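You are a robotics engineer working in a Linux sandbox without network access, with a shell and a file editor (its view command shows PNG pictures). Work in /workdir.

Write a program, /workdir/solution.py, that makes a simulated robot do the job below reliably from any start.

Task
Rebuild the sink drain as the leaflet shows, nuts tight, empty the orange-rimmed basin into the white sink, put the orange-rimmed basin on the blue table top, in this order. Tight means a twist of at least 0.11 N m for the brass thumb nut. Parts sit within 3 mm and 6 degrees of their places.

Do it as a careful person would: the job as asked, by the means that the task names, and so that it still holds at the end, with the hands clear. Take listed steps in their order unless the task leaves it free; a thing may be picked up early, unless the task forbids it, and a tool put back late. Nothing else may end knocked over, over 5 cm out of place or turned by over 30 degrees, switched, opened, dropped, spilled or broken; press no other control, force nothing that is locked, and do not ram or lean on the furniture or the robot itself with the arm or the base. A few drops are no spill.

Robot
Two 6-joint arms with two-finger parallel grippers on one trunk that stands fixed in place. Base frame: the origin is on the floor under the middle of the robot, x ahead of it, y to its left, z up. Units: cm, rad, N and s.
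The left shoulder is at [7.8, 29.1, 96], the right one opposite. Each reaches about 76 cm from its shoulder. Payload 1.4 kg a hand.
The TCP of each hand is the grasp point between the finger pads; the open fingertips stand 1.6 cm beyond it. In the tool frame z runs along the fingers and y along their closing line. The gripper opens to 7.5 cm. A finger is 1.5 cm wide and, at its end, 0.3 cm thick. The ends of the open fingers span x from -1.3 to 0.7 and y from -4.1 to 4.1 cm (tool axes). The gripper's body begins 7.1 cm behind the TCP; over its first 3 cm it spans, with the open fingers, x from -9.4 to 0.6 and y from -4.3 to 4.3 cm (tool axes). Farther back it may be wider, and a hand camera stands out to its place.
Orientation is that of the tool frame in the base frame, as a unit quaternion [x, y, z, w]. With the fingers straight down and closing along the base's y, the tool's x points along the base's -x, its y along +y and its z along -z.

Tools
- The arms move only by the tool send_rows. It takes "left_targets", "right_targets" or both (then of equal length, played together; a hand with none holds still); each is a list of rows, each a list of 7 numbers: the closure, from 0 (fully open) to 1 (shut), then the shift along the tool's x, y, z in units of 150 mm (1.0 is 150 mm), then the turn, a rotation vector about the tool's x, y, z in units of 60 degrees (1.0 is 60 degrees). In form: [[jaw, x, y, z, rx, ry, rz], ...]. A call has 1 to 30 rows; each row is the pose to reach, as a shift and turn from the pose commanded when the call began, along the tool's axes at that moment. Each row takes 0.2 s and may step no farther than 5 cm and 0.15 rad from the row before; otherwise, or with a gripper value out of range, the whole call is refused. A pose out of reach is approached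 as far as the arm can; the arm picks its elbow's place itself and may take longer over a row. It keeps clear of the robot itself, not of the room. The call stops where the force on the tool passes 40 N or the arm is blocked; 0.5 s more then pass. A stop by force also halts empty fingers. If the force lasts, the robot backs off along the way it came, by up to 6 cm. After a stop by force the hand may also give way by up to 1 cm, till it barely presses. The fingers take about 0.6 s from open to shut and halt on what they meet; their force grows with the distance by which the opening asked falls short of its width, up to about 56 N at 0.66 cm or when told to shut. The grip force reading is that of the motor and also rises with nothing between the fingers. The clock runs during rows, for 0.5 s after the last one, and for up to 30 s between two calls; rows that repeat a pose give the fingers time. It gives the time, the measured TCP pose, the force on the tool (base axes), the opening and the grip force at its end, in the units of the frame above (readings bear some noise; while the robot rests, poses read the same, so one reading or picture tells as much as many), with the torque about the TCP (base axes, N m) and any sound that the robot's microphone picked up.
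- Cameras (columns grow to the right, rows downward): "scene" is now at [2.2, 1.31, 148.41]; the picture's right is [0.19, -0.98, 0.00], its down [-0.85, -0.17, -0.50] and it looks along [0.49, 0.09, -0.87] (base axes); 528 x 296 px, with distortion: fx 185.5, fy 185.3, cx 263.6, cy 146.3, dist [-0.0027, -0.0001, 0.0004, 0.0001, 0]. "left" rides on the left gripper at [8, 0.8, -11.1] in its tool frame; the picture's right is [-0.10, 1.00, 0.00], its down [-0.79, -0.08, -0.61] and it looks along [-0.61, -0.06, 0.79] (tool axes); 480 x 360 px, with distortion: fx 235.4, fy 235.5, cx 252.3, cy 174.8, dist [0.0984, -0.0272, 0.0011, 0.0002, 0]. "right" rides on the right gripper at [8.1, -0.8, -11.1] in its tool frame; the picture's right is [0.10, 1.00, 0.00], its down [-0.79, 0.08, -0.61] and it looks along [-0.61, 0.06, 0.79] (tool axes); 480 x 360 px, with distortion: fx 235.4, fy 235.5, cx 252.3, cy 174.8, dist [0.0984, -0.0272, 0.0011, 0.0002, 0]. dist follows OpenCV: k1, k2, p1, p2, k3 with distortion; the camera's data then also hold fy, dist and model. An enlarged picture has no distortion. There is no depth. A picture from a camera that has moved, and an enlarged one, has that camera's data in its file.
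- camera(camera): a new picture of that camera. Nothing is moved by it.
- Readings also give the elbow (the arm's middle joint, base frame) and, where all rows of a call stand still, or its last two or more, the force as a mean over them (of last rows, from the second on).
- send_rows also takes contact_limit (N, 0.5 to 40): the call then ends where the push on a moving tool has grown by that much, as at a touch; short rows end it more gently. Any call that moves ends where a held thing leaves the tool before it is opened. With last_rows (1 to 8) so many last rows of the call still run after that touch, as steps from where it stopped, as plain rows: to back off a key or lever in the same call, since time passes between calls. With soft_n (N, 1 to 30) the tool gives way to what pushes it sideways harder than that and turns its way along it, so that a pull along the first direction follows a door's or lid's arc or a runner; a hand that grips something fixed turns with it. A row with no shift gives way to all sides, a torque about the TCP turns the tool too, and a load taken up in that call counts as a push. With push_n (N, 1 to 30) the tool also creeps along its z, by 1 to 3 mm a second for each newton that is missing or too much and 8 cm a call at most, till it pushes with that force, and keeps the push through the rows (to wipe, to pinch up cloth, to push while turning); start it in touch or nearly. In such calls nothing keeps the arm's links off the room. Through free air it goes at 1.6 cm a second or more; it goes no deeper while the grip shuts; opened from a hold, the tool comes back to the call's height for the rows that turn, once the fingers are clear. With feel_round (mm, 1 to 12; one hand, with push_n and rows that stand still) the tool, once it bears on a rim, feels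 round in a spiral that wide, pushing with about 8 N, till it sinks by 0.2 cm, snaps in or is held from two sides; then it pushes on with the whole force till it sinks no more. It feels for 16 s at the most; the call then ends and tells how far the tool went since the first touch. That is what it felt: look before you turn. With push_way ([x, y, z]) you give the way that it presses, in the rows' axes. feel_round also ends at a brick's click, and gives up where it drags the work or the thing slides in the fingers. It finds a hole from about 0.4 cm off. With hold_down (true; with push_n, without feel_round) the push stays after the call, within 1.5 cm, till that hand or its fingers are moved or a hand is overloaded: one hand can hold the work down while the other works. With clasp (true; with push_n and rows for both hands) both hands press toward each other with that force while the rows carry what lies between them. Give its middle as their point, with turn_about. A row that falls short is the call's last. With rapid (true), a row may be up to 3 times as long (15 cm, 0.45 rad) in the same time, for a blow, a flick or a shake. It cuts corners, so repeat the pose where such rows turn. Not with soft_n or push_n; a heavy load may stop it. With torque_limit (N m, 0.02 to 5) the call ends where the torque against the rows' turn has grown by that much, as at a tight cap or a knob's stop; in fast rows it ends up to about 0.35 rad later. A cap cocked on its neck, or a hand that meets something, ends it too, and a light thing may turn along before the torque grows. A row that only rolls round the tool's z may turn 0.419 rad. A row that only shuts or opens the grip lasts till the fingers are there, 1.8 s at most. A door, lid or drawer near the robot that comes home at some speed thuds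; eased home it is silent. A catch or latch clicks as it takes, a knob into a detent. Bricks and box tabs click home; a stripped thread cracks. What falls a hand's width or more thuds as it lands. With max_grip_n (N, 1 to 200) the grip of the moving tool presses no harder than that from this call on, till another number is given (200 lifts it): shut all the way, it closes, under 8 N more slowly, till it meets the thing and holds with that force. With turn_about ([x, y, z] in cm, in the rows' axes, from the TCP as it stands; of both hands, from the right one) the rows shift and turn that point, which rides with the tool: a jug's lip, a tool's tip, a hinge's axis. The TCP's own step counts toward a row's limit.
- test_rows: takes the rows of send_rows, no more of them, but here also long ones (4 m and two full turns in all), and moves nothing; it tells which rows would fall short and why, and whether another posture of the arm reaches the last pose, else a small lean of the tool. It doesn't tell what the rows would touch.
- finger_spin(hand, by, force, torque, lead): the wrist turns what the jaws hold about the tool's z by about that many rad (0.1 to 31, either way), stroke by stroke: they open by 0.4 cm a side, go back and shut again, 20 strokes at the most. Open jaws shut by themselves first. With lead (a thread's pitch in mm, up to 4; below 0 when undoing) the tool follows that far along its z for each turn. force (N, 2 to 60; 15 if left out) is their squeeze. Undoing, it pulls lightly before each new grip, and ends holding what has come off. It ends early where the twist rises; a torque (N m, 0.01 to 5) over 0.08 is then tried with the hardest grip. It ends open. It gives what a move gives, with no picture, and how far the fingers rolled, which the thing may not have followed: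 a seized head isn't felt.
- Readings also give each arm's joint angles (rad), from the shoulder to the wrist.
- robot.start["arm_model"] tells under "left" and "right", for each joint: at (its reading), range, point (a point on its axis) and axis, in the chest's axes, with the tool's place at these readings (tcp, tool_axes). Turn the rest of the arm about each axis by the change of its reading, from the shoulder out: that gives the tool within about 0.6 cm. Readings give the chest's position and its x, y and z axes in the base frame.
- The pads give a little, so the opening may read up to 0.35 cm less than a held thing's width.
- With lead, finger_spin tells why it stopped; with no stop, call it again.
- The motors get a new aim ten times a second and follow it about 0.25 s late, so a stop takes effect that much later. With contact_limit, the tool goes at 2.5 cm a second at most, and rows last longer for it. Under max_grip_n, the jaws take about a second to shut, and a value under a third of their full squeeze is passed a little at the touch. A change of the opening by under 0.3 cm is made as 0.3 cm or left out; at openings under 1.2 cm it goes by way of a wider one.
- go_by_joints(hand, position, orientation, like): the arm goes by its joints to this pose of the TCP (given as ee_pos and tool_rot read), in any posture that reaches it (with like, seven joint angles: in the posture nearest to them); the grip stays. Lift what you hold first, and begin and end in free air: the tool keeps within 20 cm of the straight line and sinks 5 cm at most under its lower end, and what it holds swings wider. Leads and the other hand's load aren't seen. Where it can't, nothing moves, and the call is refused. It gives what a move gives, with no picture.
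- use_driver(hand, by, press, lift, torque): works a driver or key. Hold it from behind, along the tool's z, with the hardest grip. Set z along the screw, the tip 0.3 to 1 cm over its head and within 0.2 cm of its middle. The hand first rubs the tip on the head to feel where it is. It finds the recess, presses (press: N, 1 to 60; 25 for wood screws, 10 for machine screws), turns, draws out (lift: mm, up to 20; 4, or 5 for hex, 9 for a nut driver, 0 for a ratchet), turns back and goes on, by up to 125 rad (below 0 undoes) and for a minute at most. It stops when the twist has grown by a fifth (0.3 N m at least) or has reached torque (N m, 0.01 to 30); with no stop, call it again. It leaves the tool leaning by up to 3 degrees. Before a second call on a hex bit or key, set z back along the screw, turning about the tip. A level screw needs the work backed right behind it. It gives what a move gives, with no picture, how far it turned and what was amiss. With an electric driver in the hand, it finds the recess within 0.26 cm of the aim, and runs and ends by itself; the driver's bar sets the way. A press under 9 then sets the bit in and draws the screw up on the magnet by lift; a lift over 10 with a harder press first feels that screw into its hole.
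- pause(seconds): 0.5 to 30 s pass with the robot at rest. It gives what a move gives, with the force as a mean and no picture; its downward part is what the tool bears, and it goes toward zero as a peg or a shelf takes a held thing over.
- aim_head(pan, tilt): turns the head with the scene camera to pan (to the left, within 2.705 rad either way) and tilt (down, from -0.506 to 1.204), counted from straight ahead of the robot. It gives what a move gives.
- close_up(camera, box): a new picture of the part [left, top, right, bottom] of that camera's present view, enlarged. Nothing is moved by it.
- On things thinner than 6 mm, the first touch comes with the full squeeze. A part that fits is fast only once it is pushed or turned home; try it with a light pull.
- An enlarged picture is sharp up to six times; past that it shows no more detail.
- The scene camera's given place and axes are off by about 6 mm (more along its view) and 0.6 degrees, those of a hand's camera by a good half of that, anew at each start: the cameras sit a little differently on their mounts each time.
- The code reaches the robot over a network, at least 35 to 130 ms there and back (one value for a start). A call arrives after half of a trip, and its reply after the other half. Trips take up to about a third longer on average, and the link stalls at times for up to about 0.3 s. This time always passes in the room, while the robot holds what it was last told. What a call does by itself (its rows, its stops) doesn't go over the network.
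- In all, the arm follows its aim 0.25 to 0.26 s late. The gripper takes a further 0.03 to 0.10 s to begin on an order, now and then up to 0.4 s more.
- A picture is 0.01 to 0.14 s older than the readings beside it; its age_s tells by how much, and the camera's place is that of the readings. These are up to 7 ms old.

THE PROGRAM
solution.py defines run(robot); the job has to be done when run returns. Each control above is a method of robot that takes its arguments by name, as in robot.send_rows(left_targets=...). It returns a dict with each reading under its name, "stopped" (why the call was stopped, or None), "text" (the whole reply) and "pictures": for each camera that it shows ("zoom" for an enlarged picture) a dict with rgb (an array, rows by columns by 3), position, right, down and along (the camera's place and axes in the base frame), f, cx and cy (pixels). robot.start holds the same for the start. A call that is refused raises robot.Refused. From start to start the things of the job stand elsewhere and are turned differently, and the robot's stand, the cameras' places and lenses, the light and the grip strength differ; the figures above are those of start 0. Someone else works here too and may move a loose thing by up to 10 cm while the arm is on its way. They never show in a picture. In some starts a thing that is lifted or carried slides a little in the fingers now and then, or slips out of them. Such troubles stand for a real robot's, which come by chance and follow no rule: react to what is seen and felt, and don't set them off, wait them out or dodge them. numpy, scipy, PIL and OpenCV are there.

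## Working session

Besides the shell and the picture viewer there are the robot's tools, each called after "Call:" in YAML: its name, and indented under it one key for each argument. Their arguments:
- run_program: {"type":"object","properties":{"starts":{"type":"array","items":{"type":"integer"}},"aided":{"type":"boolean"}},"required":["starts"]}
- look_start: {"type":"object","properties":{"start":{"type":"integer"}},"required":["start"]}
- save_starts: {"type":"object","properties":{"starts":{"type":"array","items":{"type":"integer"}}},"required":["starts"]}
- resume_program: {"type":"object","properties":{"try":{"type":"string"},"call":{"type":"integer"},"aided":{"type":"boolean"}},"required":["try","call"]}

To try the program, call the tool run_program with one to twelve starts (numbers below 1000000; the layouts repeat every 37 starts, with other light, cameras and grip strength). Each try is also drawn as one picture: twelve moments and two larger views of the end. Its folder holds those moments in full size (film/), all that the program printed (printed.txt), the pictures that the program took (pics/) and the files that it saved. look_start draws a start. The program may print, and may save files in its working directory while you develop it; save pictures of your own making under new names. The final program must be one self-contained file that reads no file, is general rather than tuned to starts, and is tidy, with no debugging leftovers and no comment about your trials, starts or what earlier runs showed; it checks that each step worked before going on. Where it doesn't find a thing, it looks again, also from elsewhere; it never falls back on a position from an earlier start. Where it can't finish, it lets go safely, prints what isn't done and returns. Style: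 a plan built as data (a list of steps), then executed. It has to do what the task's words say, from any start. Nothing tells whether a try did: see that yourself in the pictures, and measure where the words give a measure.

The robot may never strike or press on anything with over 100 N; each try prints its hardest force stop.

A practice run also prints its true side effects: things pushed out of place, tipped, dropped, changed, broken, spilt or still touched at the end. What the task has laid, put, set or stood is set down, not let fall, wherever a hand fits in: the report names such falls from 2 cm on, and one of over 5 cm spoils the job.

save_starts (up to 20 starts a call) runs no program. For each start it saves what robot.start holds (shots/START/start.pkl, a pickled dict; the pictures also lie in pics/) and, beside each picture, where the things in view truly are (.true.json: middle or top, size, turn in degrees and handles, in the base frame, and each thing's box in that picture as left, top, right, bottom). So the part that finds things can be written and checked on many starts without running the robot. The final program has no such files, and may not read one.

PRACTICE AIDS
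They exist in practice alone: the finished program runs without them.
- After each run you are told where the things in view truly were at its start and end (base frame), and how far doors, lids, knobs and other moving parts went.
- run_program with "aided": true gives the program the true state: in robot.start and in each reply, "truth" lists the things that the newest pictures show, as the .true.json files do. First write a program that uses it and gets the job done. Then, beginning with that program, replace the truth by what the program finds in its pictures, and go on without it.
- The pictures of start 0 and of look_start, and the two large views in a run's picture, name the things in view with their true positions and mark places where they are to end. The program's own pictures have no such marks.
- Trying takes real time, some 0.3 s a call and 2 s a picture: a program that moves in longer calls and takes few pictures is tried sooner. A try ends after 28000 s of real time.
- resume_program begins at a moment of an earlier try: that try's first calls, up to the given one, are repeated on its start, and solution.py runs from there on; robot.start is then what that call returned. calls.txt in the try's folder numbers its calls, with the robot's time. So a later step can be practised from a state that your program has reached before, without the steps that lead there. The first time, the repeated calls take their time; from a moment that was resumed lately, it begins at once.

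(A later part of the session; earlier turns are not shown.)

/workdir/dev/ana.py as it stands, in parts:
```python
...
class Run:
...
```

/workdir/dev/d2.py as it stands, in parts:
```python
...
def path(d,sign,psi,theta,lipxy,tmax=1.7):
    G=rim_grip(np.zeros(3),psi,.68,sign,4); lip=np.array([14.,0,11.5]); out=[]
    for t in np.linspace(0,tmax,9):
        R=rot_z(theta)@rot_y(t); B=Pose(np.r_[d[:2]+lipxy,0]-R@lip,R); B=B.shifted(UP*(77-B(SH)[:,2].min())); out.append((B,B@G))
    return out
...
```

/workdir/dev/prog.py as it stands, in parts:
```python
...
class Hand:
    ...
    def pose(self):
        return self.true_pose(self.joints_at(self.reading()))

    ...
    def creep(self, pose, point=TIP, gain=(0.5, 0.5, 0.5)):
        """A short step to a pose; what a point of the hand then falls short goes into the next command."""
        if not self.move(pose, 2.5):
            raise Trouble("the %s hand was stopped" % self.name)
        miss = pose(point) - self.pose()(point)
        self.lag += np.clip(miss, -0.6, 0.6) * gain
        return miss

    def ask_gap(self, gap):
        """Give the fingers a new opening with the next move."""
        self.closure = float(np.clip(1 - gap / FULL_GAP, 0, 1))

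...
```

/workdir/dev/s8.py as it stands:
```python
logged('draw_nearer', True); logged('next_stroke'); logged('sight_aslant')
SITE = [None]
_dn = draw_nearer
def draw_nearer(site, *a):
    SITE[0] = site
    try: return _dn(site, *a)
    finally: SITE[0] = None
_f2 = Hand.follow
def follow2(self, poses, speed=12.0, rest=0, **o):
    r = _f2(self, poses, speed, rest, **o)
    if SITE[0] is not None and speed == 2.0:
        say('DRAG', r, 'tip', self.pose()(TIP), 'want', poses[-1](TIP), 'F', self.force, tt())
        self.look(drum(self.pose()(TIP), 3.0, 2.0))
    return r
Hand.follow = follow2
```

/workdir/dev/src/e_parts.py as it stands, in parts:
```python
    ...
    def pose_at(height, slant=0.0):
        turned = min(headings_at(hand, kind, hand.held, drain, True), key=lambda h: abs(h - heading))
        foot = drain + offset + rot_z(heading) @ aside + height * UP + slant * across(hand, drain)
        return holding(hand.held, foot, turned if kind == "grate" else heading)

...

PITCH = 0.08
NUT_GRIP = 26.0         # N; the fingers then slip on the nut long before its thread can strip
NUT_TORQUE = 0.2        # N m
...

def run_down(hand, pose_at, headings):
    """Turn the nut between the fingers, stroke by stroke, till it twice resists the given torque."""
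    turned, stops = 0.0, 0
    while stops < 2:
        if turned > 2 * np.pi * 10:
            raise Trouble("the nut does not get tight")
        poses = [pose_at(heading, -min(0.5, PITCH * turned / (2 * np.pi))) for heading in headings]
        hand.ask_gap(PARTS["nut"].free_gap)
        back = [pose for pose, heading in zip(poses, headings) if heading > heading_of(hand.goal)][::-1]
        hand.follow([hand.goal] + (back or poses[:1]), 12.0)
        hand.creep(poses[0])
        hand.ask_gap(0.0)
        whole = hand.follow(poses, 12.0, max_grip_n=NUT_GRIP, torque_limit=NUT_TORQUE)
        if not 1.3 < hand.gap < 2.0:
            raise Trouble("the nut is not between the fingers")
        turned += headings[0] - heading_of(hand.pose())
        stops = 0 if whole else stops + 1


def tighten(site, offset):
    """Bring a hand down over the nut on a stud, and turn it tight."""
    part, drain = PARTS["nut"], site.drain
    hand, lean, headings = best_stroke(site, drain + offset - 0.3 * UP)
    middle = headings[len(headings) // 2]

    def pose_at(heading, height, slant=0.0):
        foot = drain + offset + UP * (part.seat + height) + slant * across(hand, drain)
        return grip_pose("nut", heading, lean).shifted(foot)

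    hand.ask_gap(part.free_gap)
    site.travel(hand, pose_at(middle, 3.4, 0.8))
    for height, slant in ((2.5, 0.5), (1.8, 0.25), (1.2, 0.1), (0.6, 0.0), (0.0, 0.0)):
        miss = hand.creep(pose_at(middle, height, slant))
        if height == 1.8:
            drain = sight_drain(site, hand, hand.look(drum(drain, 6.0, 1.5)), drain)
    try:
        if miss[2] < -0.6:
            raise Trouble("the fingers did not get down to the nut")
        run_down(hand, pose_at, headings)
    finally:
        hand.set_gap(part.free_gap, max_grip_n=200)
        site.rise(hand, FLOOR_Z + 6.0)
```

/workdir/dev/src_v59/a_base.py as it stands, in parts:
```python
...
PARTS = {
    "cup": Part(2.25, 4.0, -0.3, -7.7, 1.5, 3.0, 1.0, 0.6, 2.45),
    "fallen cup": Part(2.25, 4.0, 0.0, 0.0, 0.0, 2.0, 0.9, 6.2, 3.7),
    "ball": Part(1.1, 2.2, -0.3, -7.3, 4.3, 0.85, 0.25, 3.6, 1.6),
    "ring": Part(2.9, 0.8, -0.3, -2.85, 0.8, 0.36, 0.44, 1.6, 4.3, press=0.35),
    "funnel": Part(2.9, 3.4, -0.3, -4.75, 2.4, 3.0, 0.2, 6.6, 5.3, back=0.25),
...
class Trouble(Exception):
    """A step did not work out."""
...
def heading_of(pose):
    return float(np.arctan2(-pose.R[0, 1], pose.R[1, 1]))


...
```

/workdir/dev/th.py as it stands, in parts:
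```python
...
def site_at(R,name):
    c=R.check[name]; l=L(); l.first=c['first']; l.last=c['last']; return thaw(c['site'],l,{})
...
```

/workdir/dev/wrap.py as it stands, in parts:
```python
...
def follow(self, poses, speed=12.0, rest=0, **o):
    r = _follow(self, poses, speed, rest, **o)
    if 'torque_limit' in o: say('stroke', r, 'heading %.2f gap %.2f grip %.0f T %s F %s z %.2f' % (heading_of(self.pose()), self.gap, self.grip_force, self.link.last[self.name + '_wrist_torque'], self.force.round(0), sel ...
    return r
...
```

```bash
cd /workdir; for s in 151 152; do echo == $s; awk '/===== empty/{f=1} f' runs/065_start$s/lines.txt | grep -v "fit#" | cut -c1-250; done
```

```text
== 151
[431 908s p87] ===== empty the basin into the sink
[431 908s p87] > grip_basin 
[433 915s p88] < find_basin  = [ 44.78 -34.51  74.  ]  basin[ 44.4 -35.7  79.8] y111.0 t0
[436 920s p89] < plan_pour  R [ 45.37 -35.03  74.09] -1.19 = (2.56 (-2.62 -0.92 4.00)) (1.0s) basin[ 44.4 -35.7  79.8] y111.0 t0
[438 926s p89] creep r tip [ 31.93 -26.1   87.58] miss [ 0.07 -0.11 -0.25] F [-0.  0.  0.] gap 4.97  basin[ 44.4 -35.7  79.8] y111.0 t0
[440 928s p90] creep r tip [ 32.65 -27.3   86.49] miss [-0.11 -0.03  0.  ] F [-0.  1.  1.] gap 4.97  basin[ 44.4 -35.7  79.8] y111.0 t0
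[441 929s p90] creep r tip [ 33.64 -28.06  84.99] miss [-0.09  0.07 -0.09] F [-1.  0.  2.] gap 4.97  basin[ 44.4 -35.7  79.8] y111.0 t0
[442 931s p90] creep r tip [ 34.51 -28.65  83.22] miss [ 0.05 -0.01  0.08] F [ 0. -0.  0.] gap 4.97  basin[ 44.4 -35.7  79.8] y111.0 t0
[443 932s p90] creep r tip [ 35.4  -29.3   81.84] miss [0.07 0.04 0.03] F [-1. -1.  1.] gap 4.97  basin[ 44.4 -35.7  79.8] y111.0 t0
[444 933s p90] creep r tip [ 36.09 -29.83  80.35] miss [0.14 0.07 0.33] F [-2.  0.  0.] gap 4.97  basin[ 44.4 -35.7  79.8] y111.0 t0
[445 934s p90]   >> send_rows stopped in row 3 (right hand): the force on the tool passed its limit at 40 N (the readings are from after the stop); the commanded pose is now the measured one
[445 934s p90] set_gap r 0.00 -> 1.85 59N basin[ 43.8 -36.7  80.7] y106.0 t6
[445 934s p90] < grip_basin = (-2.62 -0.92 4.00) (1.5s) basin[ 43.8 -36.7  80.7] y106.0 t6
[446 935s p90] carry True n2 miss [ 0.14  0.04 -0.02] 0.007 lag 2.0 F [ 1.  0. -2.] gap 1.85 w 4.2 held [ 44.95 -35.7   74.39] ax[ 0.3 -0.2] basin[ 43.8 -36.8  80.6] y106.0 t5
[447 936s p90] carry True n2 miss [ 0.08 -0.03 -0.04] 0.006 lag 3.9 F [-1. -0. -5.] gap 1.85 w 4.2 held [ 45.03 -35.63  74.45] ax[ 0.1 -0.2] basin[ 43.8 -36.8  80.7] y106.0 t5
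[448 938s p90] carry True n2 miss [-0.35 -0.02 -0.37] 0.025 lag 5.3 F [-1. -1. -4.] gap 1.85 w 4.2 held [ 45.59 -35.75  76.26] ax[-1.3  0.1] basin[ 44.1 -37.   82.4] y105.0 t7
[449 939s p90] carry True n3 miss [-0.26  0.03 -0.15] 0.020 lag 5.6 F [ 0. -0. -8.] gap 1.85 w 4.2 held [ 45.46 -35.82  77.29] ax[-0.9  0.4] basin[ 44.  -37.   83.4] y105.0 t6
[450 939s p91] sight_basin_held sup 0.50 seen 0.22 swing [0.  4.5 0.4] tilt 4.8 basin[ 44.  -37.   83.4] y105.0 t6
[451 940s p91] carry True n3 miss [0.28 0.03 0.15] 0.013 lag 5.6 F [ 0.  0. -7.] gap 1.85 w 3.4 held [ 44.78 -35.72  79.21] ax[ 0.2 -0.4] basin[ 43.5 -36.6  84.3] y106.0 t1
[452 940s p92] sight_basin_held sup 0.46 seen 0.22 swing [0.  4.5 0.4] tilt 0.5 basin[ 43.5 -36.6  84.3] y106.0 t1
[453 942s p92] carry True n8 miss [ 0.09 -0.13 -0.  ] 0.014 lag 4.1 F [-1. -1. -6.] gap 1.85 w 3.7 held [ 44.32 -23.    79.3 ] ax[-0.2 -0.8] basin[ 43.2 -24.3  84.5] y109.0 t2
[454 942s p93] sight_basin_held sup 0.46 seen 0.22 swing [0.1 4.4 0.4] tilt 0.8 basin[ 43.2 -24.3  84.5] y109.0 t2
[455 945s p93] carry True n8 miss [-0.09 -0.2  -0.11] 0.020 lag 3.5 F [-1. -2. -6.] gap 1.85 w 3.7 held [ 43.71 -10.53  79.25] ax[-0.1 -1.2] basin[ 42.7 -11.9  84.4] y111.0 t2
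[456 945s p94] sight_basin_held sup 0.48 seen 0.22 swing [-0.3  4.3  0.4] tilt 1.5 basin[ 42.7 -11.9  84.4] y111.0 t2
[457 947s p94] carry True n8 miss [ 0.11 -0.1  -0.09] 0.016 lag 3.8 F [-1. -3. -6.] gap 1.85 w 3.7 held [42.69  1.66 79.1 ] ax[ 0.2 -0.8] basin[41.9  0.3 84.2] y114.0 t1
[458 947s p95] sight_basin_held sup 0.58 seen 0.22 swing [0.7 5.6 0.4] tilt 0.8 basin[41.9  0.3 84.2] y114.0 t1
[459 950s p95] carry True n8 miss [ 0.08 -0.07 -0.16] 0.018 lag 4.3 F [-1. -7. -7.] gap 1.85 w 3.7 held [41.97 14.1  79.04] ax[ 0.3 -1. ] basin[41.3 12.8 83.8] y117.0 t2
[460 950s p96] sight_basin_held sup 0.58 seen 0.22 swing [1.  5.8 0.4] tilt 0.6 basin[41.3 12.8 83.8] y116.0 t2
[461 951s p96] carry True n5 miss [ 0.32 -0.27  0.23] 0.010 lag 4.8 F [-0. -1. -6.] gap 1.85 w 3.7 held [37.74 19.4  78.43] ax[ 12.4 -15.7] basin[38.1 16.9 82.7] y116.0 t21
[462 951s p97] sight_basin_held sup 0.56 seen 0.22 swing [0.9 5.7 0.4] tilt 20.7 basin[38.1 16.9 82.7] y116.0 t21
[463 953s p97] carry True n5 miss [ 0.25 -0.42  0.16] 0.007 lag 5.3 F [ 1.  3. -5.] gap 1.85 w 3.7 held [35.12 23.03 82.68] ax[ 22.8 -29.3] basin[36.4 19.3 85.8] y113.0 t40
[464 953s p98] sight_basin_held sup 0.51 seen 0.22 swing [1.  5.8 0.4] tilt 40.2 basin[36.4 19.3 85.8] y113.0 t40
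[466 962s p98] carry True n36 miss [ 0.   -0.02 -0.14] 0.006 lag 1.7 F [ 3.  1. -2.] gap 1.82 w 3.7 held [40.43 16.09 86.28] ax[ 34.9 -45.4] basin[42.8 10.9 85.5] y44.0 t88
[468 965s p99] sight_basin_held sup 0.60 seen 0.22 swing [0.8 5.9 0.4] tilt 88.5 basin[42.8 10.9 85.5] y44.0 t88
[468 965s p99] CHECK 12 call 468
[468 965s p99] ===== put the basin on the table top
[468 965s p99] > set_basin_down 
[469 967s p99] carry True n4 miss [ 0.16 -0.    0.11] 0.009 lag 2.4 F [ 1.  1. -5.] gap 1.82 w 0.0 held [37.05 20.15 86.69] ax[ 33.8 -43.3] basin[39.5 15.  87.2] y93.0 t73
[470 968s p99] carry True n4 miss [ 0.07 -0.05 -0.22] 0.011 lag 2.2 F [-2. -1. -3.] gap 1.82 w 0.0 held [35.89 22.06 85.87] ax[ 29.5 -38.5] basin[38.  17.3 87.8] y108.0 t57
[471 970s p99] carry True n4 miss [ 0.04  0.04 -0.14] 0.011 lag 2.1 F [-2. -3. -4.] gap 1.80 w 0.0 held [35.44 22.61 83.05] ax[ 22.2 -29.8] basin[36.6 18.3 86.1] y112.0 t39
[472 972s p99] carry True n5 miss [-0.02  0.02 -0.17] 0.011 lag 1.7 F [-2. -4. -3.] gap 1.80 w 0.0 held [38.12 19.02 78.88] ax[ 11.9 -16.1] basin[38.4 15.9 83.1] y114.0 t19
[473 973s p99] carry True n5 miss [-0.02 -0.09 -0.32] 0.013 lag 1.5 F [ 2.  4. -2.] gap 1.80 w 0.0 held [42.1  14.01 79.31] ax[-0.1 -0.6] basin[41.2 12.3 84. ] y115.0 t1
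[474 975s p99] carry True n8 miss [-0.04 -0.28  0.02] 0.009 lag 1.5 F [ 1.  4. -2.] gap 1.80 w 0.0 held [42.88  1.7  79.14] ax[-0.2  0. ] basin[41.7  0.1 84. ] y112.0 t1
[475 978s p99] carry True n8 miss [-0.05 -0.21 -0.17] 0.009 lag 1.3 F [ 2.  2. -3.] gap 1.80 w 0.0 held [ 43.71 -10.67  79.47] ax[-0.5 -0.2] basin[ 42.3 -12.4  84.3] y109.0 t1
[476 980s p99] carry True n8 miss [-0.12 -0.02 -0.22] 0.007 lag 1.4 F [ 2.  2. -3.] gap 1.80 w 0.0 held [ 44.51 -23.29  79.61] ax[-0.3  0. ] basin[ 43.  -24.8  84.5] y107.0 t1
[477 982s p99] carry True n8 miss [-0.22 -0.1  -0.25] 0.010 lag 1.9 F [ 2.  1. -1.] gap 1.80 w 0.0 held [ 45.43 -35.56  79.8 ] ax[-0.6  0. ] basin[ 43.8 -37.   84.8] y104.0 t1
[478 984s p99] carry True n8 miss [-0.17 -0.15 -0.19] 0.009 lag 2.0 F [ 0. -0. -1.] gap 1.80 w 0.0 held [ 45.39 -35.47  75.02] ax[-0.5 -0. ] basin[ 43.6 -37.1  80.1] y104.0 t1
[479 985s p99] carry True n2 miss [-0.22 -0.05 -0.28] 0.013 lag 1.1 F [-1.  0.  1.] gap 1.80 w 0.0 held [ 45.44 -35.6   74.83] ax[-0.7 -0.2] basin[ 43.7 -37.   79.9] y104.0 t1
[480 986s p99] carry True n2 miss [-0.26 -0.04 -0.27] 0.018 lag 0.4 F [-1.  0. -0.] gap 1.80 w 0.0 held [ 45.5  -35.6   74.84] ax[-0.9 -0.4] basin[ 43.8 -37.1  79.9] y104.0 t1
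[481 988s p99] carry True n2 miss [-0.25 -0.16 -0.25] 0.017 lag 0.4 F [0. 0. 2.] gap 1.80 w 0.0 held [ 45.5  -35.45  74.82] ax[-0.9 -0.3] basin[ 43.8 -37.1  79.9] y104.0 t1
[482 989s p99] set_gap r 5.00 -> 5.02 0N basin[ 43.8 -37.1  79.8] y104.0 t0
[483 992s p99] < set_basin_down = None  basin[ 43.8 -37.1  79.8] y104.0 t0
[485 997s p100] < find_basin  = [ 44.2  -35.88  74.  ]  basin[ 43.8 -37.1  79.8] y104.0 t0
[485 997s p100] CHECK 13 call 485
[485 997s p100] ===== take the hands away
[486 997s p101] DONE
== 152
[472 982s p89] ===== empty the basin into the sink
[472 982s p89] > grip_basin 
[474 989s p90] < find_basin  = [ 54.32 -49.76  74.  ]  basin[ 55.3 -51.2  79.8] y28.0 t0
[477 994s p91] < plan_pour  R [ 53.66 -50.63  74.26] 0.47 = (2.66 (-2.62 -0.92 4.00)) (4.1s) basin[ 55.3 -51.2  79.8] y28.0 t0
[479 1004s p91] creep r tip [ 39.75 -43.32  87.58] miss [-0.27  0.13 -0.08] F [-2.  0.  0.] gap 4.99  basin[ 55.3 -51.2  79.8] y28.0 t0
[481 1006s p92] creep r tip [ 39.89 -44.16  86.38] miss [-0.08  0.05 -0.01] F [-1.  1. -1.] gap 4.99  basin[ 55.3 -51.2  79.8] y28.0 t0
[482 1007s p92] creep r tip [ 40.79 -44.65  84.75] miss [ 0.08 -0.02  0.02] F [-1.  0.  1.] gap 4.99  basin[ 55.3 -51.2  79.8] y28.0 t0
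[483 1009s p92] creep r tip [ 41.98 -45.31  83.16] miss [-0.04  0.08  0.02] F [-1.  0.  0.] gap 4.99  basin[ 55.3 -51.2  79.8] y28.0 t0
[484 1010s p92] creep r tip [ 42.91 -45.79  81.72] miss [0.   0.04 0.03] F [-1.  0.  2.] gap 4.99  basin[ 55.3 -51.2  79.8] y28.0 t0
[485 1012s p92] creep r tip [ 43.79 -46.15  80.57] miss [-0.08 -0.02 -0.02] F [-0. -1.  0.] gap 4.99  basin[ 55.3 -51.2  79.8] y28.0 t0
[486 1013s p92]   >> send_rows stopped in row 1 (right hand): the force on the tool passed its limit at 40 N (the readings are from after the stop); the commanded pose is now the measured one
[486 1013s p92] set_gap r 0.00 -> 1.85 57N basin[ 54.8 -52.   80.8] y24.0 t6
[486 1013s p92] < grip_basin = (-2.62 -0.92 4.00) (4.6s) basin[ 54.8 -52.   80.8] y24.0 t6
[487 1014s p92] carry True n2 miss [ 0.22 -0.1   0.09] 0.012 lag 2.8 F [ 0. -1. -2.] gap 1.85 w 4.2 held [ 52.87 -51.05  74.11] ax[ 0.6 -0.1] basin[ 54.8 -52.   80.7] y24.0 t6
[488 1015s p92] carry True n2 miss [ 0.12 -0.15 -0.01] 0.008 lag 5.3 F [ 0. -1. -5.] gap 1.85 w 4.2 held [ 53.01 -50.95  74.25] ax[ 0.4 -0.1] basin[ 54.8 -52.   80.7] y24.0 t6
[489 1016s p92] carry True n2 miss [-0.27  0.06 -0.14] 0.017 lag 7.6 F [ 0. -0. -7.] gap 1.85 w 4.2 held [ 53.58 -51.19  75.85] ax[-0.8  0.4] basin[ 55.2 -52.1  82.2] y24.0 t7
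[490 1017s p92] carry True n3 miss [-0.37  0.14 -0.23] 0.018 lag 7.5 F [-0. -0. -6.] gap 1.85 w 4.2 held [ 53.69 -51.26  77.25] ax[-0.9  0.4] basin[ 55.3 -52.1  83.6] y24.0 t7
[491 1017s p93] sight_basin_held sup 0.63 seen 0.21 swing [-1.6  5.6 -0.3] tilt 6.7 basin[ 55.3 -52.2  83.6] y24.0 t7
[492 1018s p93] carry True n4 miss [ 0.17 -0.05  0.34] 0.010 lag 7.4 F [-2.  1. -7.] gap 1.85 w 3.8 held [ 53.   -50.98  78.91] ax[ 0.2 -0.5] basin[ 54.5 -52.   84.1] y24.0 t0
[493 1018s p94] sight_basin_held sup 0.56 seen 0.21 swing [-1.6  5.6 -0.3] tilt 0.5 basin[ 54.5 -52.   84.1] y24.0 t0
[494 1021s p94] carry True n8 miss [ 0.03 -0.19  0.02] 0.012 lag 6.7 F [ 2. -1. -7.] gap 1.85 w 3.7 held [ 50.98 -38.34  79.13] ax[0.5 0.2] basin[ 52.6 -39.2  84.4] y26.0 t1
[495 1021s p95] sight_basin_held sup 0.49 seen 0.21 swing [-1.7  5.6 -0.3] tilt 0.4 basin[ 52.6 -39.2  84.4] y26.0 t1
[496 1023s p95] carry True n8 miss [ 0.22 -0.   -0.  ] 0.012 lag 5.7 F [-2. -1. -6.] gap 1.85 w 3.7 held [ 48.72 -25.96  79.13] ax[0.3 0.3] basin[ 50.3 -26.8  84.5] y28.0 t1
[497 1023s p96] sight_basin_held sup 0.56 seen 0.21 swing [-1.8  5.6 -0.3] tilt 0.3 basin[ 50.4 -26.8  84.5] y28.0 t1
[498 1025s p96] carry True n8 miss [0.28 0.08 0.06] 0.020 lag 4.7 F [-1. -3. -6.] gap 1.85 w 3.7 held [ 46.53 -13.43  78.95] ax[0.5 0.4] basin[ 48.2 -14.3  84.4] y29.0 t2
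[499 1025s p97] sight_basin_held sup 0.53 seen 0.21 swing [-1.7  5.6 -0.3] tilt 0.7 basin[ 48.2 -14.4  84.3] y29.0 t2
[500 1028s p97] carry True n8 miss [ 0.18  0.16 -0.26] 0.018 lag 4.0 F [-2. -3. -5.] gap 1.85 w 3.7 held [44.49 -0.97 79.17] ax[0.5 0.3] basin[46.3 -2.  84.5] y30.0 t2
[501 1028s p98] sight_basin_held sup 0.49 seen 0.21 swing [-1.9  5.6 -0.3] tilt 0.5 basin[46.3 -2.  84.5] y30.0 t2
[502 1029s p98] carry True n5 miss [ 0.1  -0.14  0.1 ] 0.018 lag 4.5 F [ 0.  3. -6.] gap 1.85 w 3.7 held [40.6   4.57 78.58] ax[ 12.5 -15.7] basin[43.4  2.  83.4] y31.0 t19
[503 1029s p99] sight_basin_held sup 0.58 seen 0.21 swing [-1.9  5.8 -0.3] tilt 20.4 basin[43.4  2.  83.4] y31.0 t19
[504 1031s p99] carry True n5 miss [ 0.2  -0.24  0.26] 0.018 lag 5.0 F [ 3.  2. -6.] gap 1.85 w 3.7 held [37.71  8.14 82.56] ax[ 23.3 -29.2] basin[41.5  4.1 86.2] y33.0 t39
[505 1031s p100] sight_basin_held sup 0.62 seen 0.20 swing [ 0.   7.8 -0.4] tilt 38.0 basin[41.5  4.1 86.2] y33.0 t39
[507 1040s p100] carry True n36 miss [-0.1   0.08 -0.38] 0.009 lag 1.1 F [ 3. -2. -2.] gap 1.83 w 3.7 held [43.15  1.25 86.59] ax[ 34.6 -45.7] basin[48.3 -4.1 86.1] y37.0 t90
[509 1043s p101] sight_basin_held sup 0.57 seen 0.20 swing [-0.8  6.8 -0.3] tilt 90.2 basin[48.4 -4.1 86.1] y37.0 t90
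[509 1043s p101] CHECK 12 call 509
[509 1043s p101] ===== put the basin on the table top
[509 1043s p101] > set_basin_down 
[510 1045s p101] carry True n4 miss [-0.15 -0.05 -0.18] 0.009 lag 1.3 F [ 2.  0. -3.] gap 1.80 w 0.0 held [40.01  5.42 87.02] ax[ 33.7 -43.5] basin[45.   0.1 87.9] y35.0 t74
[511 1046s p101] carry True n4 miss [-0.06 -0.05 -0.06] 0.009 lag 1.7 F [-0.  0. -2.] gap 1.80 w 0.0 held [38.62  7.19 85.69] ax[ 29.5 -38.4] basin[43.2  2.3 88.1] y33.0 t57
[512 1047s p101] carry True n4 miss [ 0.07  0.04 -0.31] 0.005 lag 1.8 F [ 1.  1. -3.] gap 1.80 w 0.0 held [37.95  7.76 83.18] ax[ 22.6 -29.3] basin[41.9  3.7 86.9] y32.0 t40
[513 1049s p101] carry True n5 miss [-0.06 -0.05 -0.4 ] 0.009 lag 1.4 F [ 0. -0. -2.] gap 1.80 w 0.0 held [40.8   4.37 79.12] ax[ 12. -16.] basin[43.7  1.6 84. ] y30.0 t20
[514 1050s p101] carry True n5 miss [-0.08 -0.03 -0.43] 0.008 lag 1.2 F [-1.  0. -2.] gap 1.80 w 0.0 held [44.76 -0.82 79.38] ax[ 0.1 -0.4] basin[46.6 -2.  84.7] y30.0 t0
[515 1053s p101] carry True n8 miss [ 0.05 -0.05  0.04] 0.005 lag 1.9 F [ 1.  3. -2.] gap 1.80 w 0.0 held [ 46.78 -13.43  79.07] ax[-0.1  0.2] basin[ 48.5 -14.3  84.4] y28.0 t0
[516 1055s p101] carry True n8 miss [-0.14  0.   -0.1 ] 0.004 lag 2.1 F [ 0.  0. -2.] gap 1.80 w 0.0 held [ 49.05 -26.01  79.23] ax[ 0.1 -0.2] basin[ 50.7 -26.8  84.6] y27.0 t1
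[517 1057s p101] carry True n8 miss [-0.01 -0.05 -0.16] 0.008 lag 2.5 F [-1.  1. -3.] gap 1.80 w 0.0 held [ 51.1  -38.58  79.49] ax[-0.4  0.2] basin[ 52.8 -39.3  84.9] y25.0 t0
[518 1059s p101] carry True n8 miss [-0.03  0.06 -0.07] 0.004 lag 2.7 F [-2.  2. -3.] gap 1.80 w 0.0 held [ 53.23 -51.19  79.42] ax[-0.1  0.2] basin[ 55.  -51.9  84.7] y24.0 t1
[519 1062s p101] carry True n8 miss [-0.12  0.1  -0.23] 0.003 lag 2.5 F [-1. -0. -1.] gap 1.80 w 0.0 held [ 53.32 -51.21  74.87] ax[-0.1  0.1] basin[ 55.  -51.9  80.2] y24.0 t1
[520 1062s p101] carry True n2 miss [ 0.    0.1  -0.23] 0.006 lag 1.7 F [ 1.  1. -2.] gap 1.80 w 0.0 held [ 53.2  -51.25  74.6 ] ax[-0.1  0.3] basin[ 54.9 -51.9  79.9] y24.0 t1
[521 1063s p101] carry True n2 miss [ 0.06  0.13 -0.17] 0.006 lag 0.8 F [-2.  1. -0.] gap 1.80 w 0.0 held [ 53.13 -51.27  74.51] ax[0.  0.3] basin[ 54.9 -51.9  79.9] y24.0 t1
[522 1064s p101] carry True n2 miss [ 0.1   0.1  -0.09] 0.012 lag 0.2 F [-0.  0. -1.] gap 1.80 w 0.0 held [ 53.09 -51.26  74.45] ax[0.1 0.7] basin[ 54.9 -51.9  79.8] y24.0 t0
[523 1066s p101] set_gap r 5.00 -> 5.02 0N basin[ 54.9 -51.9  79.8] y24.0 t0
[524 1068s p101] < set_basin_down = None  basin[ 54.9 -51.9  79.8] y24.0 t0
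[526 1073s p102] < find_basin  = [ 53.97 -50.49  74.  ]  basin[ 54.9 -51.9  79.8] y24.0 t0
[526 1073s p102] CHECK 13 call 526
[526 1073s p102] ===== take the hands away
[527 1073s p103] DONE
```

```bash
cd /workdir; for d in runs/05[3-9]_start* runs/06[0-5]_start*; do [ -f $d/lines.txt ] || continue; a=$(grep -c "passed its limit" $d/lines.txt); b=$(grep "set_gap r 0.00" $d/lines.txt | grep basin | tail -1 | sed 's/.*set_gap r//' | cut -c1-70); c=$(grep -m1 "sight_basin_held" $d/lines.txt | sed 's/.*swing//' | cut -c1-22);  e=$(grep  "sight_basin_held" $d/lines.txt | tail -1 | sed 's/.*swing//' | cut -c1-30); f=$(awk '/===== empty/{f=1} f' $d/lines.txt | grep "creep r" | sed -n 6p | sed 's/.*miss//' | cut -c1-22); echo "$(basename $d) stops=$a $b | $c | $e | $f"; done
```

```text
053_start82 stops=1  0.00 -> 1.91 56N basin[ 40.9 -46.4  80.7] y-174.0 t5 |  [-0.2  4.4  0.4] tilt |  [-0.6  4.8 -0.1] tilt 88.6 ba |  [ 0.    0.   -0.01] F
053_start83 stops=0  0.00 -> 1.89 57N basin[ 43.1 -51.2  80.7] y25.0 t5 |  [0.  5.4 0.1] tilt 6. |  [0.8 5.8 0.1] tilt 89.4 basin |  [-0.02 -0.09  0.08] F
053_start84 stops=0  0.00 -> 1.82 56N basin[ 46.  -36.6  80.8] y-75.0 t6 |  [ 0.3  6.1 -0.4] tilt |  [ 0.8  6.3 -0.5] tilt 90.2 ba |  [ 0.08 -0.03  0.05] F
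053_start85 stops=0  0.00 -> 1.95 58N basin[ 52.4 -45.5  80.3] y171.0 t3 |  [0.2 2.4 0.3] tilt 2. |  [1.4 3.8 0.3] tilt 87.0 basin |  [ 0.08 -0.03 -0.12] F
053_start86 stops=0  0.00 -> 1.93 59N basin[ 50.6 -34.1  80.5] y-36.0 t4 |  [0.6 4.9 0. ] tilt 5. |  [0.  5.1 0.1] tilt 90.2 basin |  [-0.06  0.12  0.04] F
053_start87 stops=0  0.00 -> 1.90 54N basin[ 45.5 -33.4  80.6] y-17.0 t5 |  [-0.4  4.7  0. ] tilt |  [-0.5  4.8  0. ] tilt 89.1 ba |  [ 0.   -0.01 -0.03] F
053_start88 stops=0  0.00 -> 1.93 52N basin[ 53.2 -36.5  80.5] y167.0 t4 |  [0.2 3.7 0. ] tilt 4. |  [ 0.6  4.1 -0. ] tilt 89.8 ba |  [-0.05 -0.17  0.03] F
053_start89 stops=0  0.00 -> 1.92 51N basin[ 41.  -46.6  80.6] y-159.0 t5 |  [-2.1  4.7  0.2] tilt |  [-2.2  5.7  0.2] tilt 89.2 ba |  [ 0.03 -0.   -0.03] F
054_start111 stops=0  |  |  | 
054_start112 stops=0  |  |  | 
054_start113 stops=0  |  |  | 
054_start114 stops=1  |  |  | 
054_start90 stops=0  |  |  | 
054_start91 stops=0  |  |  | 
054_start92 stops=0  |  |  | 
054_start93 stops=0  |  |  | 
055_start115 stops=0  0.00 -> 1.88 57N basin[ 55.  -51.7  80.6] y26.0 t5 |  [-0.7  4.7 -0. ] tilt |  [ 0.2  5.8 -0.1] tilt 89.7 ba |  [ 0.04  0.05 -0.01] F
055_start116 stops=0  0.00 -> 1.93 57N basin[ 45.1 -53.3  80.4] y-61.0 t4 |  [ 0.9  5.6 -0.4] tilt |  [ 0.9  7.  -0.4] tilt 88.4 ba |  [-0.11 -0.06 -0.04] F
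055_start117 stops=0  0.00 -> 1.93 53N basin[ 46.6 -41.4  80.8] y20.0 t7 |  [-0.8  4.6  0.1] tilt |  [-0.9  4.6  0.1] tilt 88.6 ba |  [ 0.07 -0.01  0.1 ] F
055_start118 stops=0  0.00 -> 1.90 56N basin[ 46.7 -46.7  80.5] y-160.0 t5 |  [-0.8  5.2 -0.1] tilt |  [-0.5  5.1 -0.1] tilt 89.4 ba |  [-0.03  0.02 -0.2 ] F
055_start119 stops=0  0.00 -> 1.90 56N basin[ 40.6 -43.8  80.6] y-164.0 t5 |  [1.4 5.8 0. ] tilt 6. |  [-1.7  5.6  0.2] tilt 88.9 ba |  [-0.09 -0.04 -0.05] F
055_start120 stops=0  0.00 -> 1.87 53N basin[ 43.2 -51.2  80.7] y25.0 t6 |  [-1.6  5.4 -0.1] tilt |  [-2.   5.6 -0.1] tilt 88.5 ba |  [ 0.08 -0.08  0.1 ] F
055_start121 stops=0  0.00 -> 1.85 56N basin[ 46.  -36.6  80.8] y-75.0 t6 |  [ 0.6  4.7 -0. ] tilt |  [ 1.1  4.9 -0. ] tilt 90.4 ba |  [0.24 0.   0.08] F [-
055_start122 stops=0  0.00 -> 1.92 58N basin[ 52.9 -44.5  80.5] y175.0 t4 |  [-1.8  4.1 -0. ] tilt |  [ 0.4  5.5 -0.1] tilt 88.1 ba |  [-0.07 -0.06 -0.01] F
059_start135 stops=1  0.00 -> 1.92 60N basin[ 48.3 -35.9  80.5] y44.0 t4 |  [-1.1  3.   0. ] tilt |  [ 0.1  4.2 -0. ] tilt 88.6 ba |  [ 0.03 -0.02 -0.  ] F
059_start21 stops=0  0.00 -> 1.93 51N basin[ 50.  -37.   80.6] y6.0 t5 |  [-0.7  4.9  0.1] tilt |  [-0.8  5.   0.1] tilt 90.6 ba |  [-0.    0.06  0.16] F
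059_start24 stops=0  0.00 -> 1.92 60N basin[ 48.4 -36.1  80.6] y44.0 t5 |  [-2.3  4.6 -0.2] tilt |  [-1.5  5.9 -0.2] tilt 88.7 ba |  [ 0.05 -0.01  0.1 ] F
059_start33 stops=0  0.00 -> 1.92 52N basin[ 44.9 -46.2  80.7] y80.0 t6 |  [-0.2  5.7  0.2] tilt |  [-0.4  5.7  0.3] tilt 88.8 ba |  [ 0.11 -0.   -0.03] F
059_start35 stops=0  0.00 -> 1.88 60N basin[ 55.9 -39.3  80.5] y-153.0 t5 |  [-0.7  4.8  0.3] tilt |  [-0.9  4.1  0.3] tilt 90.1 ba |  [0.07 0.15 0.07] F [-
059_start61 stops=0  0.00 -> 1.92 60N basin[ 48.4 -36.   80.7] y44.0 t6 |  [-2.   4.8  0. ] tilt |  [-1.4  6.1 -0. ] tilt 88.8 ba |  [0.13 0.06 0.08] F [-
059_start72 stops=0  0.00 -> 1.87 60N basin[ 55.9 -39.7  80.6] y-155.0 t5 |  [-0.7  5.   0. ] tilt |  [-0.8  5.6  0. ] tilt 90.4 ba |  [0.04 0.03 0.02] F [ 
059_start98 stops=0  |  |  | 
060_start100 stops=0  0.00 -> 1.93 53N basin[ 43.3 -45.7  80.6] y-178.0 t5 |  [-1.   4.2 -0.2] tilt |  [-0.8  4.4 -0.2] tilt 88.8 ba |  [ 0.3  -0.02  0.27] F
060_start101 stops=0  0.00 -> 1.92 55N basin[ 49.5 -47.3  80.7] y100.0 t6 |  [-1.6  4.3  0.2] tilt |  [-0.6  5.7  0.1] tilt 86.7 ba |  [ 0.05 -0.01  0.07] F
060_start102 stops=0  0.00 -> 1.87 60N basin[ 44.2 -47.3  80.7] y11.0 t6 |  [-1.9  6.  -0.7] tilt |  [-1.9  7.1 -0.7] tilt 88.1 ba |  [-0.04 -0.   -0.08] F
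060_start103 stops=0  0.00 -> 1.84 58N basin[ 43.1 -35.6  80.8] y2.0 t6 |  [-1.7  6.   0. ] tilt |  [-0.3  8.  -0.1] tilt 86.5 ba |  [-0.01  0.08  0.08] F
060_start172 stops=0  0.00 -> 1.91 60N basin[ 48.4 -35.4  80.6] y45.0 t5 |  [-1.   4.6 -0.3] tilt |  [ 0.4  5.8 -0.3] tilt 88.4 ba |  [-0.04 -0.03  0.06] F
060_start209 stops=0  0.00 -> 1.94 60N basin[ 48.4 -36.1  80.6] y43.0 t5 |  [-2.1  4.7 -0.2] tilt |  [-1.3  5.9 -0.3] tilt 88.7 ba |  [0.15 0.06 0.09] F [-
060_start98 stops=0  0.00 -> 1.87 60N basin[ 48.4 -35.9  80.9] y45.0 t7 |  [-2.4  6.2 -0.1] tilt |  [-1.8  7.3 -0.1] tilt 88.6 ba |  [ 0.16 -0.04  0.19] F
060_start99 stops=0  0.00 -> 1.90 60N basin[ 41.6 -43.7  80.4] y-127.0 t4 |  [-1.1  3.7 -0.2] tilt |  [ 0.9  4.4 -0.3] tilt 88.2 ba |  [ 0.19 -0.07  0.2 ] F
061_start135 stops=0  |  |  | 
061_start172 stops=0  |  |  | 
061_start209 stops=0  |  |  | 
061_start24 stops=0  |  |  | 
061_start61 stops=0  |  |  | 
061_start98 stops=0  |  |  | 
062_start135 stops=0  |  |  | 
062_start172 stops=0  |  |  | 
062_start209 stops=0  |  |  | 
062_start24 stops=0  |  |  | 
062_start61 stops=0  |  |  | 
062_start98 stops=0  |  |  | 
063_start104 stops=0  0.00 -> 1.92 56N basin[ 48.4 -35.7  80.5] y95.0 t4 |  [-0.8  4.2  0.1] tilt |  [-0.5  4.4  0. ] tilt 89.7 ba |  [0.1  0.08 0.13] F [-
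063_start105 stops=0  0.00 -> 1.85 58N basin[ 59.1 -37.2  81. ] y-94.0 t8 |  [-1.1  6.6 -0.2] tilt |  [ 0.8  5.7 -0.3] tilt 88.6 ba |  [ 0.03  0.01 -0.03] F
063_start109 stops=1  0.00 -> 1.86 60N basin[ 56.  -39.5  80.7] y-154.0 t5 |  [-1.1  5.2 -0.2] tilt |  [-0.8  5.6 -0.2] tilt 90.1 ba |  [ 0.05 -0.02 -0.02] F
063_start246 stops=0  0.00 -> 1.91 60N basin[ 48.3 -36.   80.7] y44.0 t5 |  [-1.8  5.1 -0.5] tilt |  [-1.2  5.1 -0.5] tilt 88.7 ba |  [0.06 0.04 0.03] F [-
063_start94 stops=0  0.00 -> 1.86 52N basin[ 53.  -44.8  80.6] y12.0 t5 |  [-0.2  5.6 -0.4] tilt |  [ 0.3  6.8 -0.4] tilt 89.8 ba |  [-0.07  0.03 -0.14] F
063_start95 stops=0  0.00 -> 1.92 52N basin[ 49.6 -37.4  80.5] y4.0 t4 |  [0.  4.8 0.2] tilt 4. |  [1.8 6.8 0.1] tilt 88.6 basin |  [ 0.12 -0.05  0.03] F
063_start96 stops=0  0.00 -> 1.89 60N basin[ 50.  -47.6  80.8] y-62.0 t6 |  [-0.6  7.2 -0.3] tilt |  [-1.3  7.5 -0.2] tilt 88.6 ba |  [-0.02 -0.   -0.06] F
063_start97 stops=0  0.00 -> 1.88 53N basin[ 44.9 -36.   80.7] y-122.0 t6 |  [-0.8  5.7 -0.1] tilt |  [-1.   5.8 -0.1] tilt 88.8 ba |  [-0.01 -0.02  0.07] F
064_start106 stops=0  0.00 -> 1.87 54N basin[ 53.3 -47.1  80.7] y-30.0 t6 |  [-0.7  5.4  0.2] tilt |  [ 2.   4.2 -0. ] tilt 90.5 ba |  [-0.03  0.03  0.02] F
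064_start107 stops=0  0.00 -> 1.94 52N basin[ 44.9 -46.1  80.6] y81.0 t5 |  [ 0.1  4.7 -0.3] tilt |  [ 2.9  5.8 -0.4] tilt 88.8 ba |  [0.09 0.01 0.1 ] F [-
064_start108 stops=0  0.00 -> 1.95 54N basin[ 42.2 -39.4  80.3] y156.0 t3 |  [-0.8  4.4  0.1] tilt |  [0.9 5.9 0. ] tilt 87.1 basin |  [-0.03 -0.09  0.01] F
064_start123 stops=0  0.00 -> 1.91 59N basin[ 50.6 -34.2  80.4] y-35.0 t4 |  [ 0.6  5.1 -0.1] tilt |  [ 0.8  5.3 -0.1] tilt 90.2 ba |  [ 0.   -0.01  0.04] F
064_start124 stops=0  0.00 -> 1.92 54N basin[ 45.9 -32.8  80.3] y-15.0 t3 |  [0.5 4.2 0.3] tilt 4. |  [0.9 4.4 0.3] tilt 88.8 basin |  [ 0.01 -0.    0.01] F
064_start125 stops=0  0.00 -> 1.93 52N basin[ 53.3 -36.4  80.5] y167.0 t5 |  [0.6 4.7 0.2] tilt 5. |  [1.2 5.2 0.1] tilt 88.4 basin |  [-0.06 -0.02 -0.04] F
064_start126 stops=0  0.00 -> 1.90 50N basin[ 40.8 -46.6  80.6] y-159.0 t5 |  [-1.5  6.2  0.1] tilt |  [-1.4  7.5  0.1] tilt 88.1 ba |  [ 0.03 -0.04  0.16] F
064_start127 stops=0  0.00 -> 1.92 51N basin[ 52.4 -47.6  80.7] y-165.0 t5 |  [-0.5  4.5 -0.4] tilt |  [ 0.6  4.8 -0.4] tilt 90.0 ba |  [-0.02 -0.03 -0.03] F
065_start128 stops=0  0.00 -> 1.89 50N basin[ 48.2 -47.   80.5] y-23.0 t4 |  [ 0.5  4.5 -0.3] tilt |  [ 1.9  6.2 -0.4] tilt 86.1 ba |  [ 0.09 -0.08  0.14] F
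065_start129 stops=0  0.00 -> 1.87 55N basin[ 39.1 -34.   80.7] y-19.0 t6 |  [-1.1  6.6  0.3] tilt |  [0.4 8.7 0.2] tilt 86.9 basin |  [-0.05  0.02  0.01] F
065_start130 stops=0  0.00 -> 1.86 53N basin[ 43.6 -48.6  80.5] y-128.0 t4 |  [-1.4  3.9 -0.2] tilt |  [-1.4  4.  -0.2] tilt 89.6 ba |  [-0.02 -0.03 -0.  ] F
065_start148 stops=0  0.00 -> 1.84 56N basin[ 50.8 -41.7  80.7] y-44.0 t5 |  [ 0.1  5.8 -0.5] tilt |  [ 4.1  4.  -0.6] tilt 89.7 ba |  [-0.02  0.09 -0.03] F
065_start149 stops=0  0.00 -> 1.85 51N basin[ 51.9 -47.8  80.5] y-43.0 t5 |  [ 0.4  4.9 -0.2] tilt |  [ 1.   5.9 -0.3] tilt 89.9 ba |  [-0.06  0.06  0.02] F
065_start150 stops=0  0.00 -> 1.88 53N basin[ 49.6 -48.3  80.6] y-19.0 t5 |  [-0.5  3.5 -0.1] tilt |  [ 0.1  4.6 -0.1] tilt 86.9 ba |  [-0.03  0.1  -0.  ] F
065_start151 stops=1  0.00 -> 1.85 59N basin[ 43.8 -36.7  80.7] y106.0 t6 |  [0.  4.5 0.4] tilt 4. |  [0.8 5.9 0.4] tilt 88.5 basin |  [0.14 0.07 0.33] F [-
065_start152 stops=1  0.00 -> 1.85 57N basin[ 54.8 -52.   80.8] y24.0 t6 |  [-1.6  5.6 -0.3] tilt |  [-0.8  6.8 -0.3] tilt 90.2 ba |  [-0.08 -0.02 -0.02] F
```

```bash
cd /workdir; grep -rl -i "spil" runs/065_start15* runs/*.txt 2>/dev/null | head; ls runs | tail -5; cat dev/th.py | head -60; cat dev/pud.py | head -30
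```

```text
runs/065_start152/pics/283_zoom.png
065_start148
065_start149
065_start150
065_start151
065_start152
from ana import *
import prog
def thaw(x, link, memo):
    if isinstance(x, tuple):
        if x[0] == '@link': return link
        if x[0] == '@ref': return memo[x[1]]
        if x[0] == '@tuple': return tuple(thaw(v, link, memo) for v in x[1])
        o = memo[x[1]] = object.__new__(getattr(prog,x[2])); o.__dict__.update({k: thaw(v, link, memo) for k, v in x[3].items()}); return o
    if isinstance(x, dict): return {k: thaw(v, link, memo) for k, v in x.items()}
    if isinstance(x, list): return [thaw(v, link, memo) for v in x]
    return x
class L:
    def picture(s,*a): return s.pic
def site_at(R,name):
    c=R.check[name]; l=L(); l.first=c['first']; l.last=c['last']; return thaw(c['site'],l,{})
def truth_at(R,i):
    return {t['name'].split()[-1]:t for t in R.calls[i][2].get('truth',[])}
import sys, glob
from PIL import Image, ImageDraw, ImageOps
ds=[d for a in sys.argv[1:] for d in sorted(glob.glob('/workdir/runs/%s*'%a), key=lambda d:int(d.split('start')[1]))]
W=Image.new('RGB',(1600,400*((len(ds)+3)//4)))
for k,d in enumerate(ds):
    a=Image.open(sorted(glob.glob(d+'/pics/*zoom.png'))[-1]).convert('RGB'); w,h=a.size
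    m=int(min(w,h)*.5); c=a.crop((w//2-m,h//2-m,w//2+m,h//2+m)).resize((400,400),Image.LANCZOS)
    c=ImageOps.autocontrast(c,cutoff=2).point(lambda v:int(255*(v/255)**2)); ImageDraw.Draw(c).text((5,5),d.split('/')[-1],fill='red'); W.paste(c,(k%4*400,k//4*400))
W.save('/workdir/m.png')
```

```bash
cd /workdir/dev; cat > lip.py <<'EOF'
from th import *
import sys, numpy as np
for name in sys.argv[1:]:
    R = Run(name)
    for i, c in enumerate(R.calls):
        if c[0] == 'pause' and c[1].get('seconds') == 3.0:
            T = c[2].get('truth', [])
            b = [t for t in T if 'basin' in t['name']]
            if i == len(R.calls) or not b: continue
            print(name, i, b[0])
            break
    else:
        print(name, 'none')
    T0 = R.calls[0][2].get('truth', [])
    break
EOF
python3 lip.py 065.151; python3 - <<'EOF'
import sys; sys.path.insert(0,'/workdir/dev')
from th import *
R=Run('065.151')
s=site_at(R,'12') if '12' in R.check else site_at(R,12)
print(s.drain, s.water)
for t in R.first['truth'] if hasattr(R,'first') else []: print(t)
print([k for k in R.__dict__])
EOF
```

```text
065.151 466 {'name': 'orange-rimmed basin', 'centre': [42.8, 10.9, 85.5], 'size': [32.0, 30.7, 11.6], 'yaw': 44.0, 'tilt': 88, 'foot_top_z': [66.8, 104.2], 'handles': [[43.7, 4.6, 70.4], [47.8, 8.6, 100.9]]}
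[47.97  5.81 67.  ] 0.0
['dir', 'calls', 'fits', 'check', 'npic', 'pics', 'off']
```

```bash
cd /workdir/dev; cat > lip.py <<'EOF'
from th import *
import sys, re, glob, json, numpy as np
for d in sorted(glob.glob('/workdir/runs/06[345]_start*')):
    name = d.split('/')[-1].replace('_start', '.')
    R = Run(name)
    L = open(d + '/lines.txt').read()
    m = re.findall(r'< grip_basin = \(([-\d.]+) ([-\d.]+)', L)
    direction = float(m[-1][1])
    top = None
    for c in R.calls:
        for t in c[2].get('truth', []):
            if 'sink' in t['name'] and top is None: top = t
    w = re.findall(r' w ([\d.]+) held', L)
    for i, c in enumerate(R.calls):
        if c[0] == 'pause' and c[1].get('seconds') == 3.0:
            b = [t for t in c[2].get('truth', []) if 'basin' in t['name']][0]
            g = [t for cc in R.calls[:i] for t in cc[2].get('truth', []) if 'grate' in t['name']][-1]
            u = np.array([np.cos(direction), np.sin(direction)]); v = np.array([-u[1], u[0]])
            t = np.radians(b['tilt'])
            lip = np.array(b['centre'][:2]) + u * (5.75 * np.sin(t) + 14 * np.cos(t))
            e = lip - g['centre'][:2]
            print(name, 'dir', direction, 'along %.1f across %.1f' % (e @ u + 1.0, e @ v - 0.25), 'low', b['foot_top_z'], 'tilt', b['tilt'], 'water', w[8])
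EOF
python3 lip.py
```

```text
063.104 dir -0.79 along 0.4 across 0.3 low [65.5, 105.2] tilt 88 water 3.6
063.105 dir -1.05 along 1.1 across 0.1 low [63.2, 107.7] tilt 86 water 3.7
063.109 dir -0.79 along -0.0 across 0.4 low [68.2, 102.6] tilt 89 water 3.5
063.246 dir -0.92 along 0.2 across 0.4 low [64.4, 106.4] tilt 88 water 3.6
063.94 dir -0.92 along -0.3 across 0.1 low [64.7, 106.4] tilt 90 water 3.6
063.95 dir -0.92 along -0.2 across 0.2 low [67.5, 103.4] tilt 90 water 4.0
063.96 dir -1.18 along 1.2 across 0.1 low [68.1, 104.0] tilt 87 water 3.8
063.97 dir -1.05 along 0.5 across -0.0 low [63.8, 106.9] tilt 87 water 3.5
064.106 dir -0.92 along -0.3 across -0.3 low [64.3, 105.8] tilt 89 water 3.5
064.107 dir -1.31 along 0.3 across -0.5 low [63.9, 108.5] tilt 88 water 3.6
064.108 dir -0.92 along 1.1 across 0.2 low [63.3, 107.8] tilt 87 water 3.5
064.123 dir -0.79 along 0.1 across 0.1 low [65.9, 104.5] tilt 89 water 3.8
064.124 dir -1.05 along 0.8 across 0.1 low [69.1, 103.1] tilt 88 water 3.8
064.125 dir -0.79 along 0.3 across 0.4 low [64.3, 105.4] tilt 89 water 3.4
064.126 dir -1.18 along 1.1 across 0.1 low [66.4, 105.5] tilt 87 water 4.0
064.127 dir -0.92 along -0.3 across 0.2 low [66.5, 105.6] tilt 89 water 3.4
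065.128 dir -1.05 along 0.4 across -0.3 low [64.9, 106.1] tilt 87 water 3.5
065.129 dir -1.05 along 0.7 across 0.4 low [67.2, 104.0] tilt 88 water 3.9
065.130 dir -1.18 along 0.5 across 0.0 low [63.4, 107.5] tilt 88 water 3.8
065.148 dir -0.92 along -0.9 across -0.1 low [64.5, 104.0] tilt 90 water 3.6
065.149 dir -0.92 along -0.5 across -0.1 low [65.7, 104.2] tilt 90 water 3.6
065.150 dir -0.92 along 0.3 across 0.3 low [67.6, 102.4] tilt 87 water 3.6
065.151 dir -0.92 along 0.2 across 0.1 low [66.8, 104.2] tilt 88 water 3.7
065.152 dir -0.92 along -0.1 across 0.6 low [68.7, 103.5] tilt 90 water 3.7
```

```bash
cd /workdir/dev; cp -r src src_v65; python3 - <<'EOF'
p='src/e_parts.py'; s=open(p).read()
a=s.index('def run_down('); b=s.index('def tighten(')
s=s[:a]+'''def run_down(hand, pose_at, headings):
    """Turn the nut between the fingers, stroke by stroke, till it resists the given torque again and again.

    A fingertip that brushes the flange stops a stroke too, but only at one heading.  So the stroke after
    a stop begins past that heading, and more stops are asked for as long as some thread should be left.
    """
    turns, stops = 0.0, 0
    while stops < (2 if turns > THREAD_TURNS else 4):
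        if turns > THREAD_TURNS + 4:
            raise Trouble("the nut does not get tight")
        now = heading_of(hand.goal)
        onward = [heading for heading in headings if heading < now - 0.2]
        stroke = onward if stops and len(onward) > 14 else headings
        poses = [pose_at(heading, -min(0.3, PITCH * turns)) for heading in stroke]
        hand.ask_gap(PARTS["nut"].free_gap)
        back = [pose for pose, heading in zip(poses, stroke) if heading > now][::-1]
        hand.follow([hand.goal] + (back or poses[:1]), 12.0)
        hand.creep(poses[0])
        hand.ask_gap(0.0)
        whole = hand.follow(poses, 12.0, max_grip_n=NUT_GRIP, torque_limit=NUT_TORQUE)
        if not 1.3 < hand.gap < 2.0:
            raise Trouble("the nut is not between the fingers")
        swept = stroke[0] - heading_of(hand.pose())
        turns += swept / (2 * np.pi)
        stops = 0 if whole else 1 if swept > 1.3 else stops + 1


'''+s[b:]
s=s.replace("PITCH = 0.08\n","PITCH, THREAD_TURNS = 0.08, 6\n")
open(p,'w').write(s)
EOF
grep -n "stroke" wrap.py s4.py s8.py dbg.py; grep -n "def heading_of" -A5 src/*.py; grep -n "def steps_to" -A12 src/a_base.py; sed -n 330,345p ../runs/058_start30/calls.txt | cut -c1-300; ls ../runs/058_start30
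```

```text
wrap.py:25:for _n in 'best_hand sight_part sight_drain sight_in_drain best_stroke plan_pour find_basin find_studs find_holes'.split(): logged(_n)
wrap.py:54:    if 'torque_limit' in o: say('stroke', r, 'heading %.2f gap %.2f grip %.0f T %s F %s z %.2f' % (heading_of(self.pose()), self.gap, self.grip_force, self.link.last[self.name + '_wrist_torque'], self.force.round(0), self.pose()(TIP)[2]), tt())
s8.py:1:logged('draw_nearer', True); logged('next_stroke'); logged('sight_aslant')
src/a_base.py:267:def heading_of(pose):
src/a_base.py-268-    return float(np.arctan2(-pose.R[0, 1], pose.R[1, 1]))
src/a_base.py-269-
src/a_base.py-270-
src/a_base.py-271-# ------------------------------------------------------------------ the gripper's shape
src/a_base.py-272-
155:    def steps_to(self, other, length, angle):
156-        """Even steps to another pose, none longer or turning more than given."""
157-        shift, rotation = other.p - self.p, turn_of(other.R @ self.R.T)
158-        count = int(max(norm(shift) / length, norm(rotation) / angle)) + 1
159-        shares = np.arange(1, count) / count
160-        return [Pose(self.p + shift * share, turn(rotation * share) @ self.R) for share in shares] + [other]
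161-
162-    @property
163-    def axis(self):
164-        return self.R[:, 2]
165-
166-    @property
167-    def tilt(self):
330 478.1 s send_rows
331 479.1 s send_rows
332 480.1 s send_rows
333 480.9 s send_rows
334 481.9 s send_rows
335 483.7 s send_rows
336 483.8 s close_up
337 485.0 s send_rows
338 486.0 s send_rows
339 487.0 s send_rows
340 487.1 s close_up
341 488.1 s send_rows
342 489.1 s send_rows
343 490.1 s send_rows
344 493.9 s send_rows
345 494.7 s send_rows
calls.txt
film
film.png
pics
printed.txt
solution.py
```

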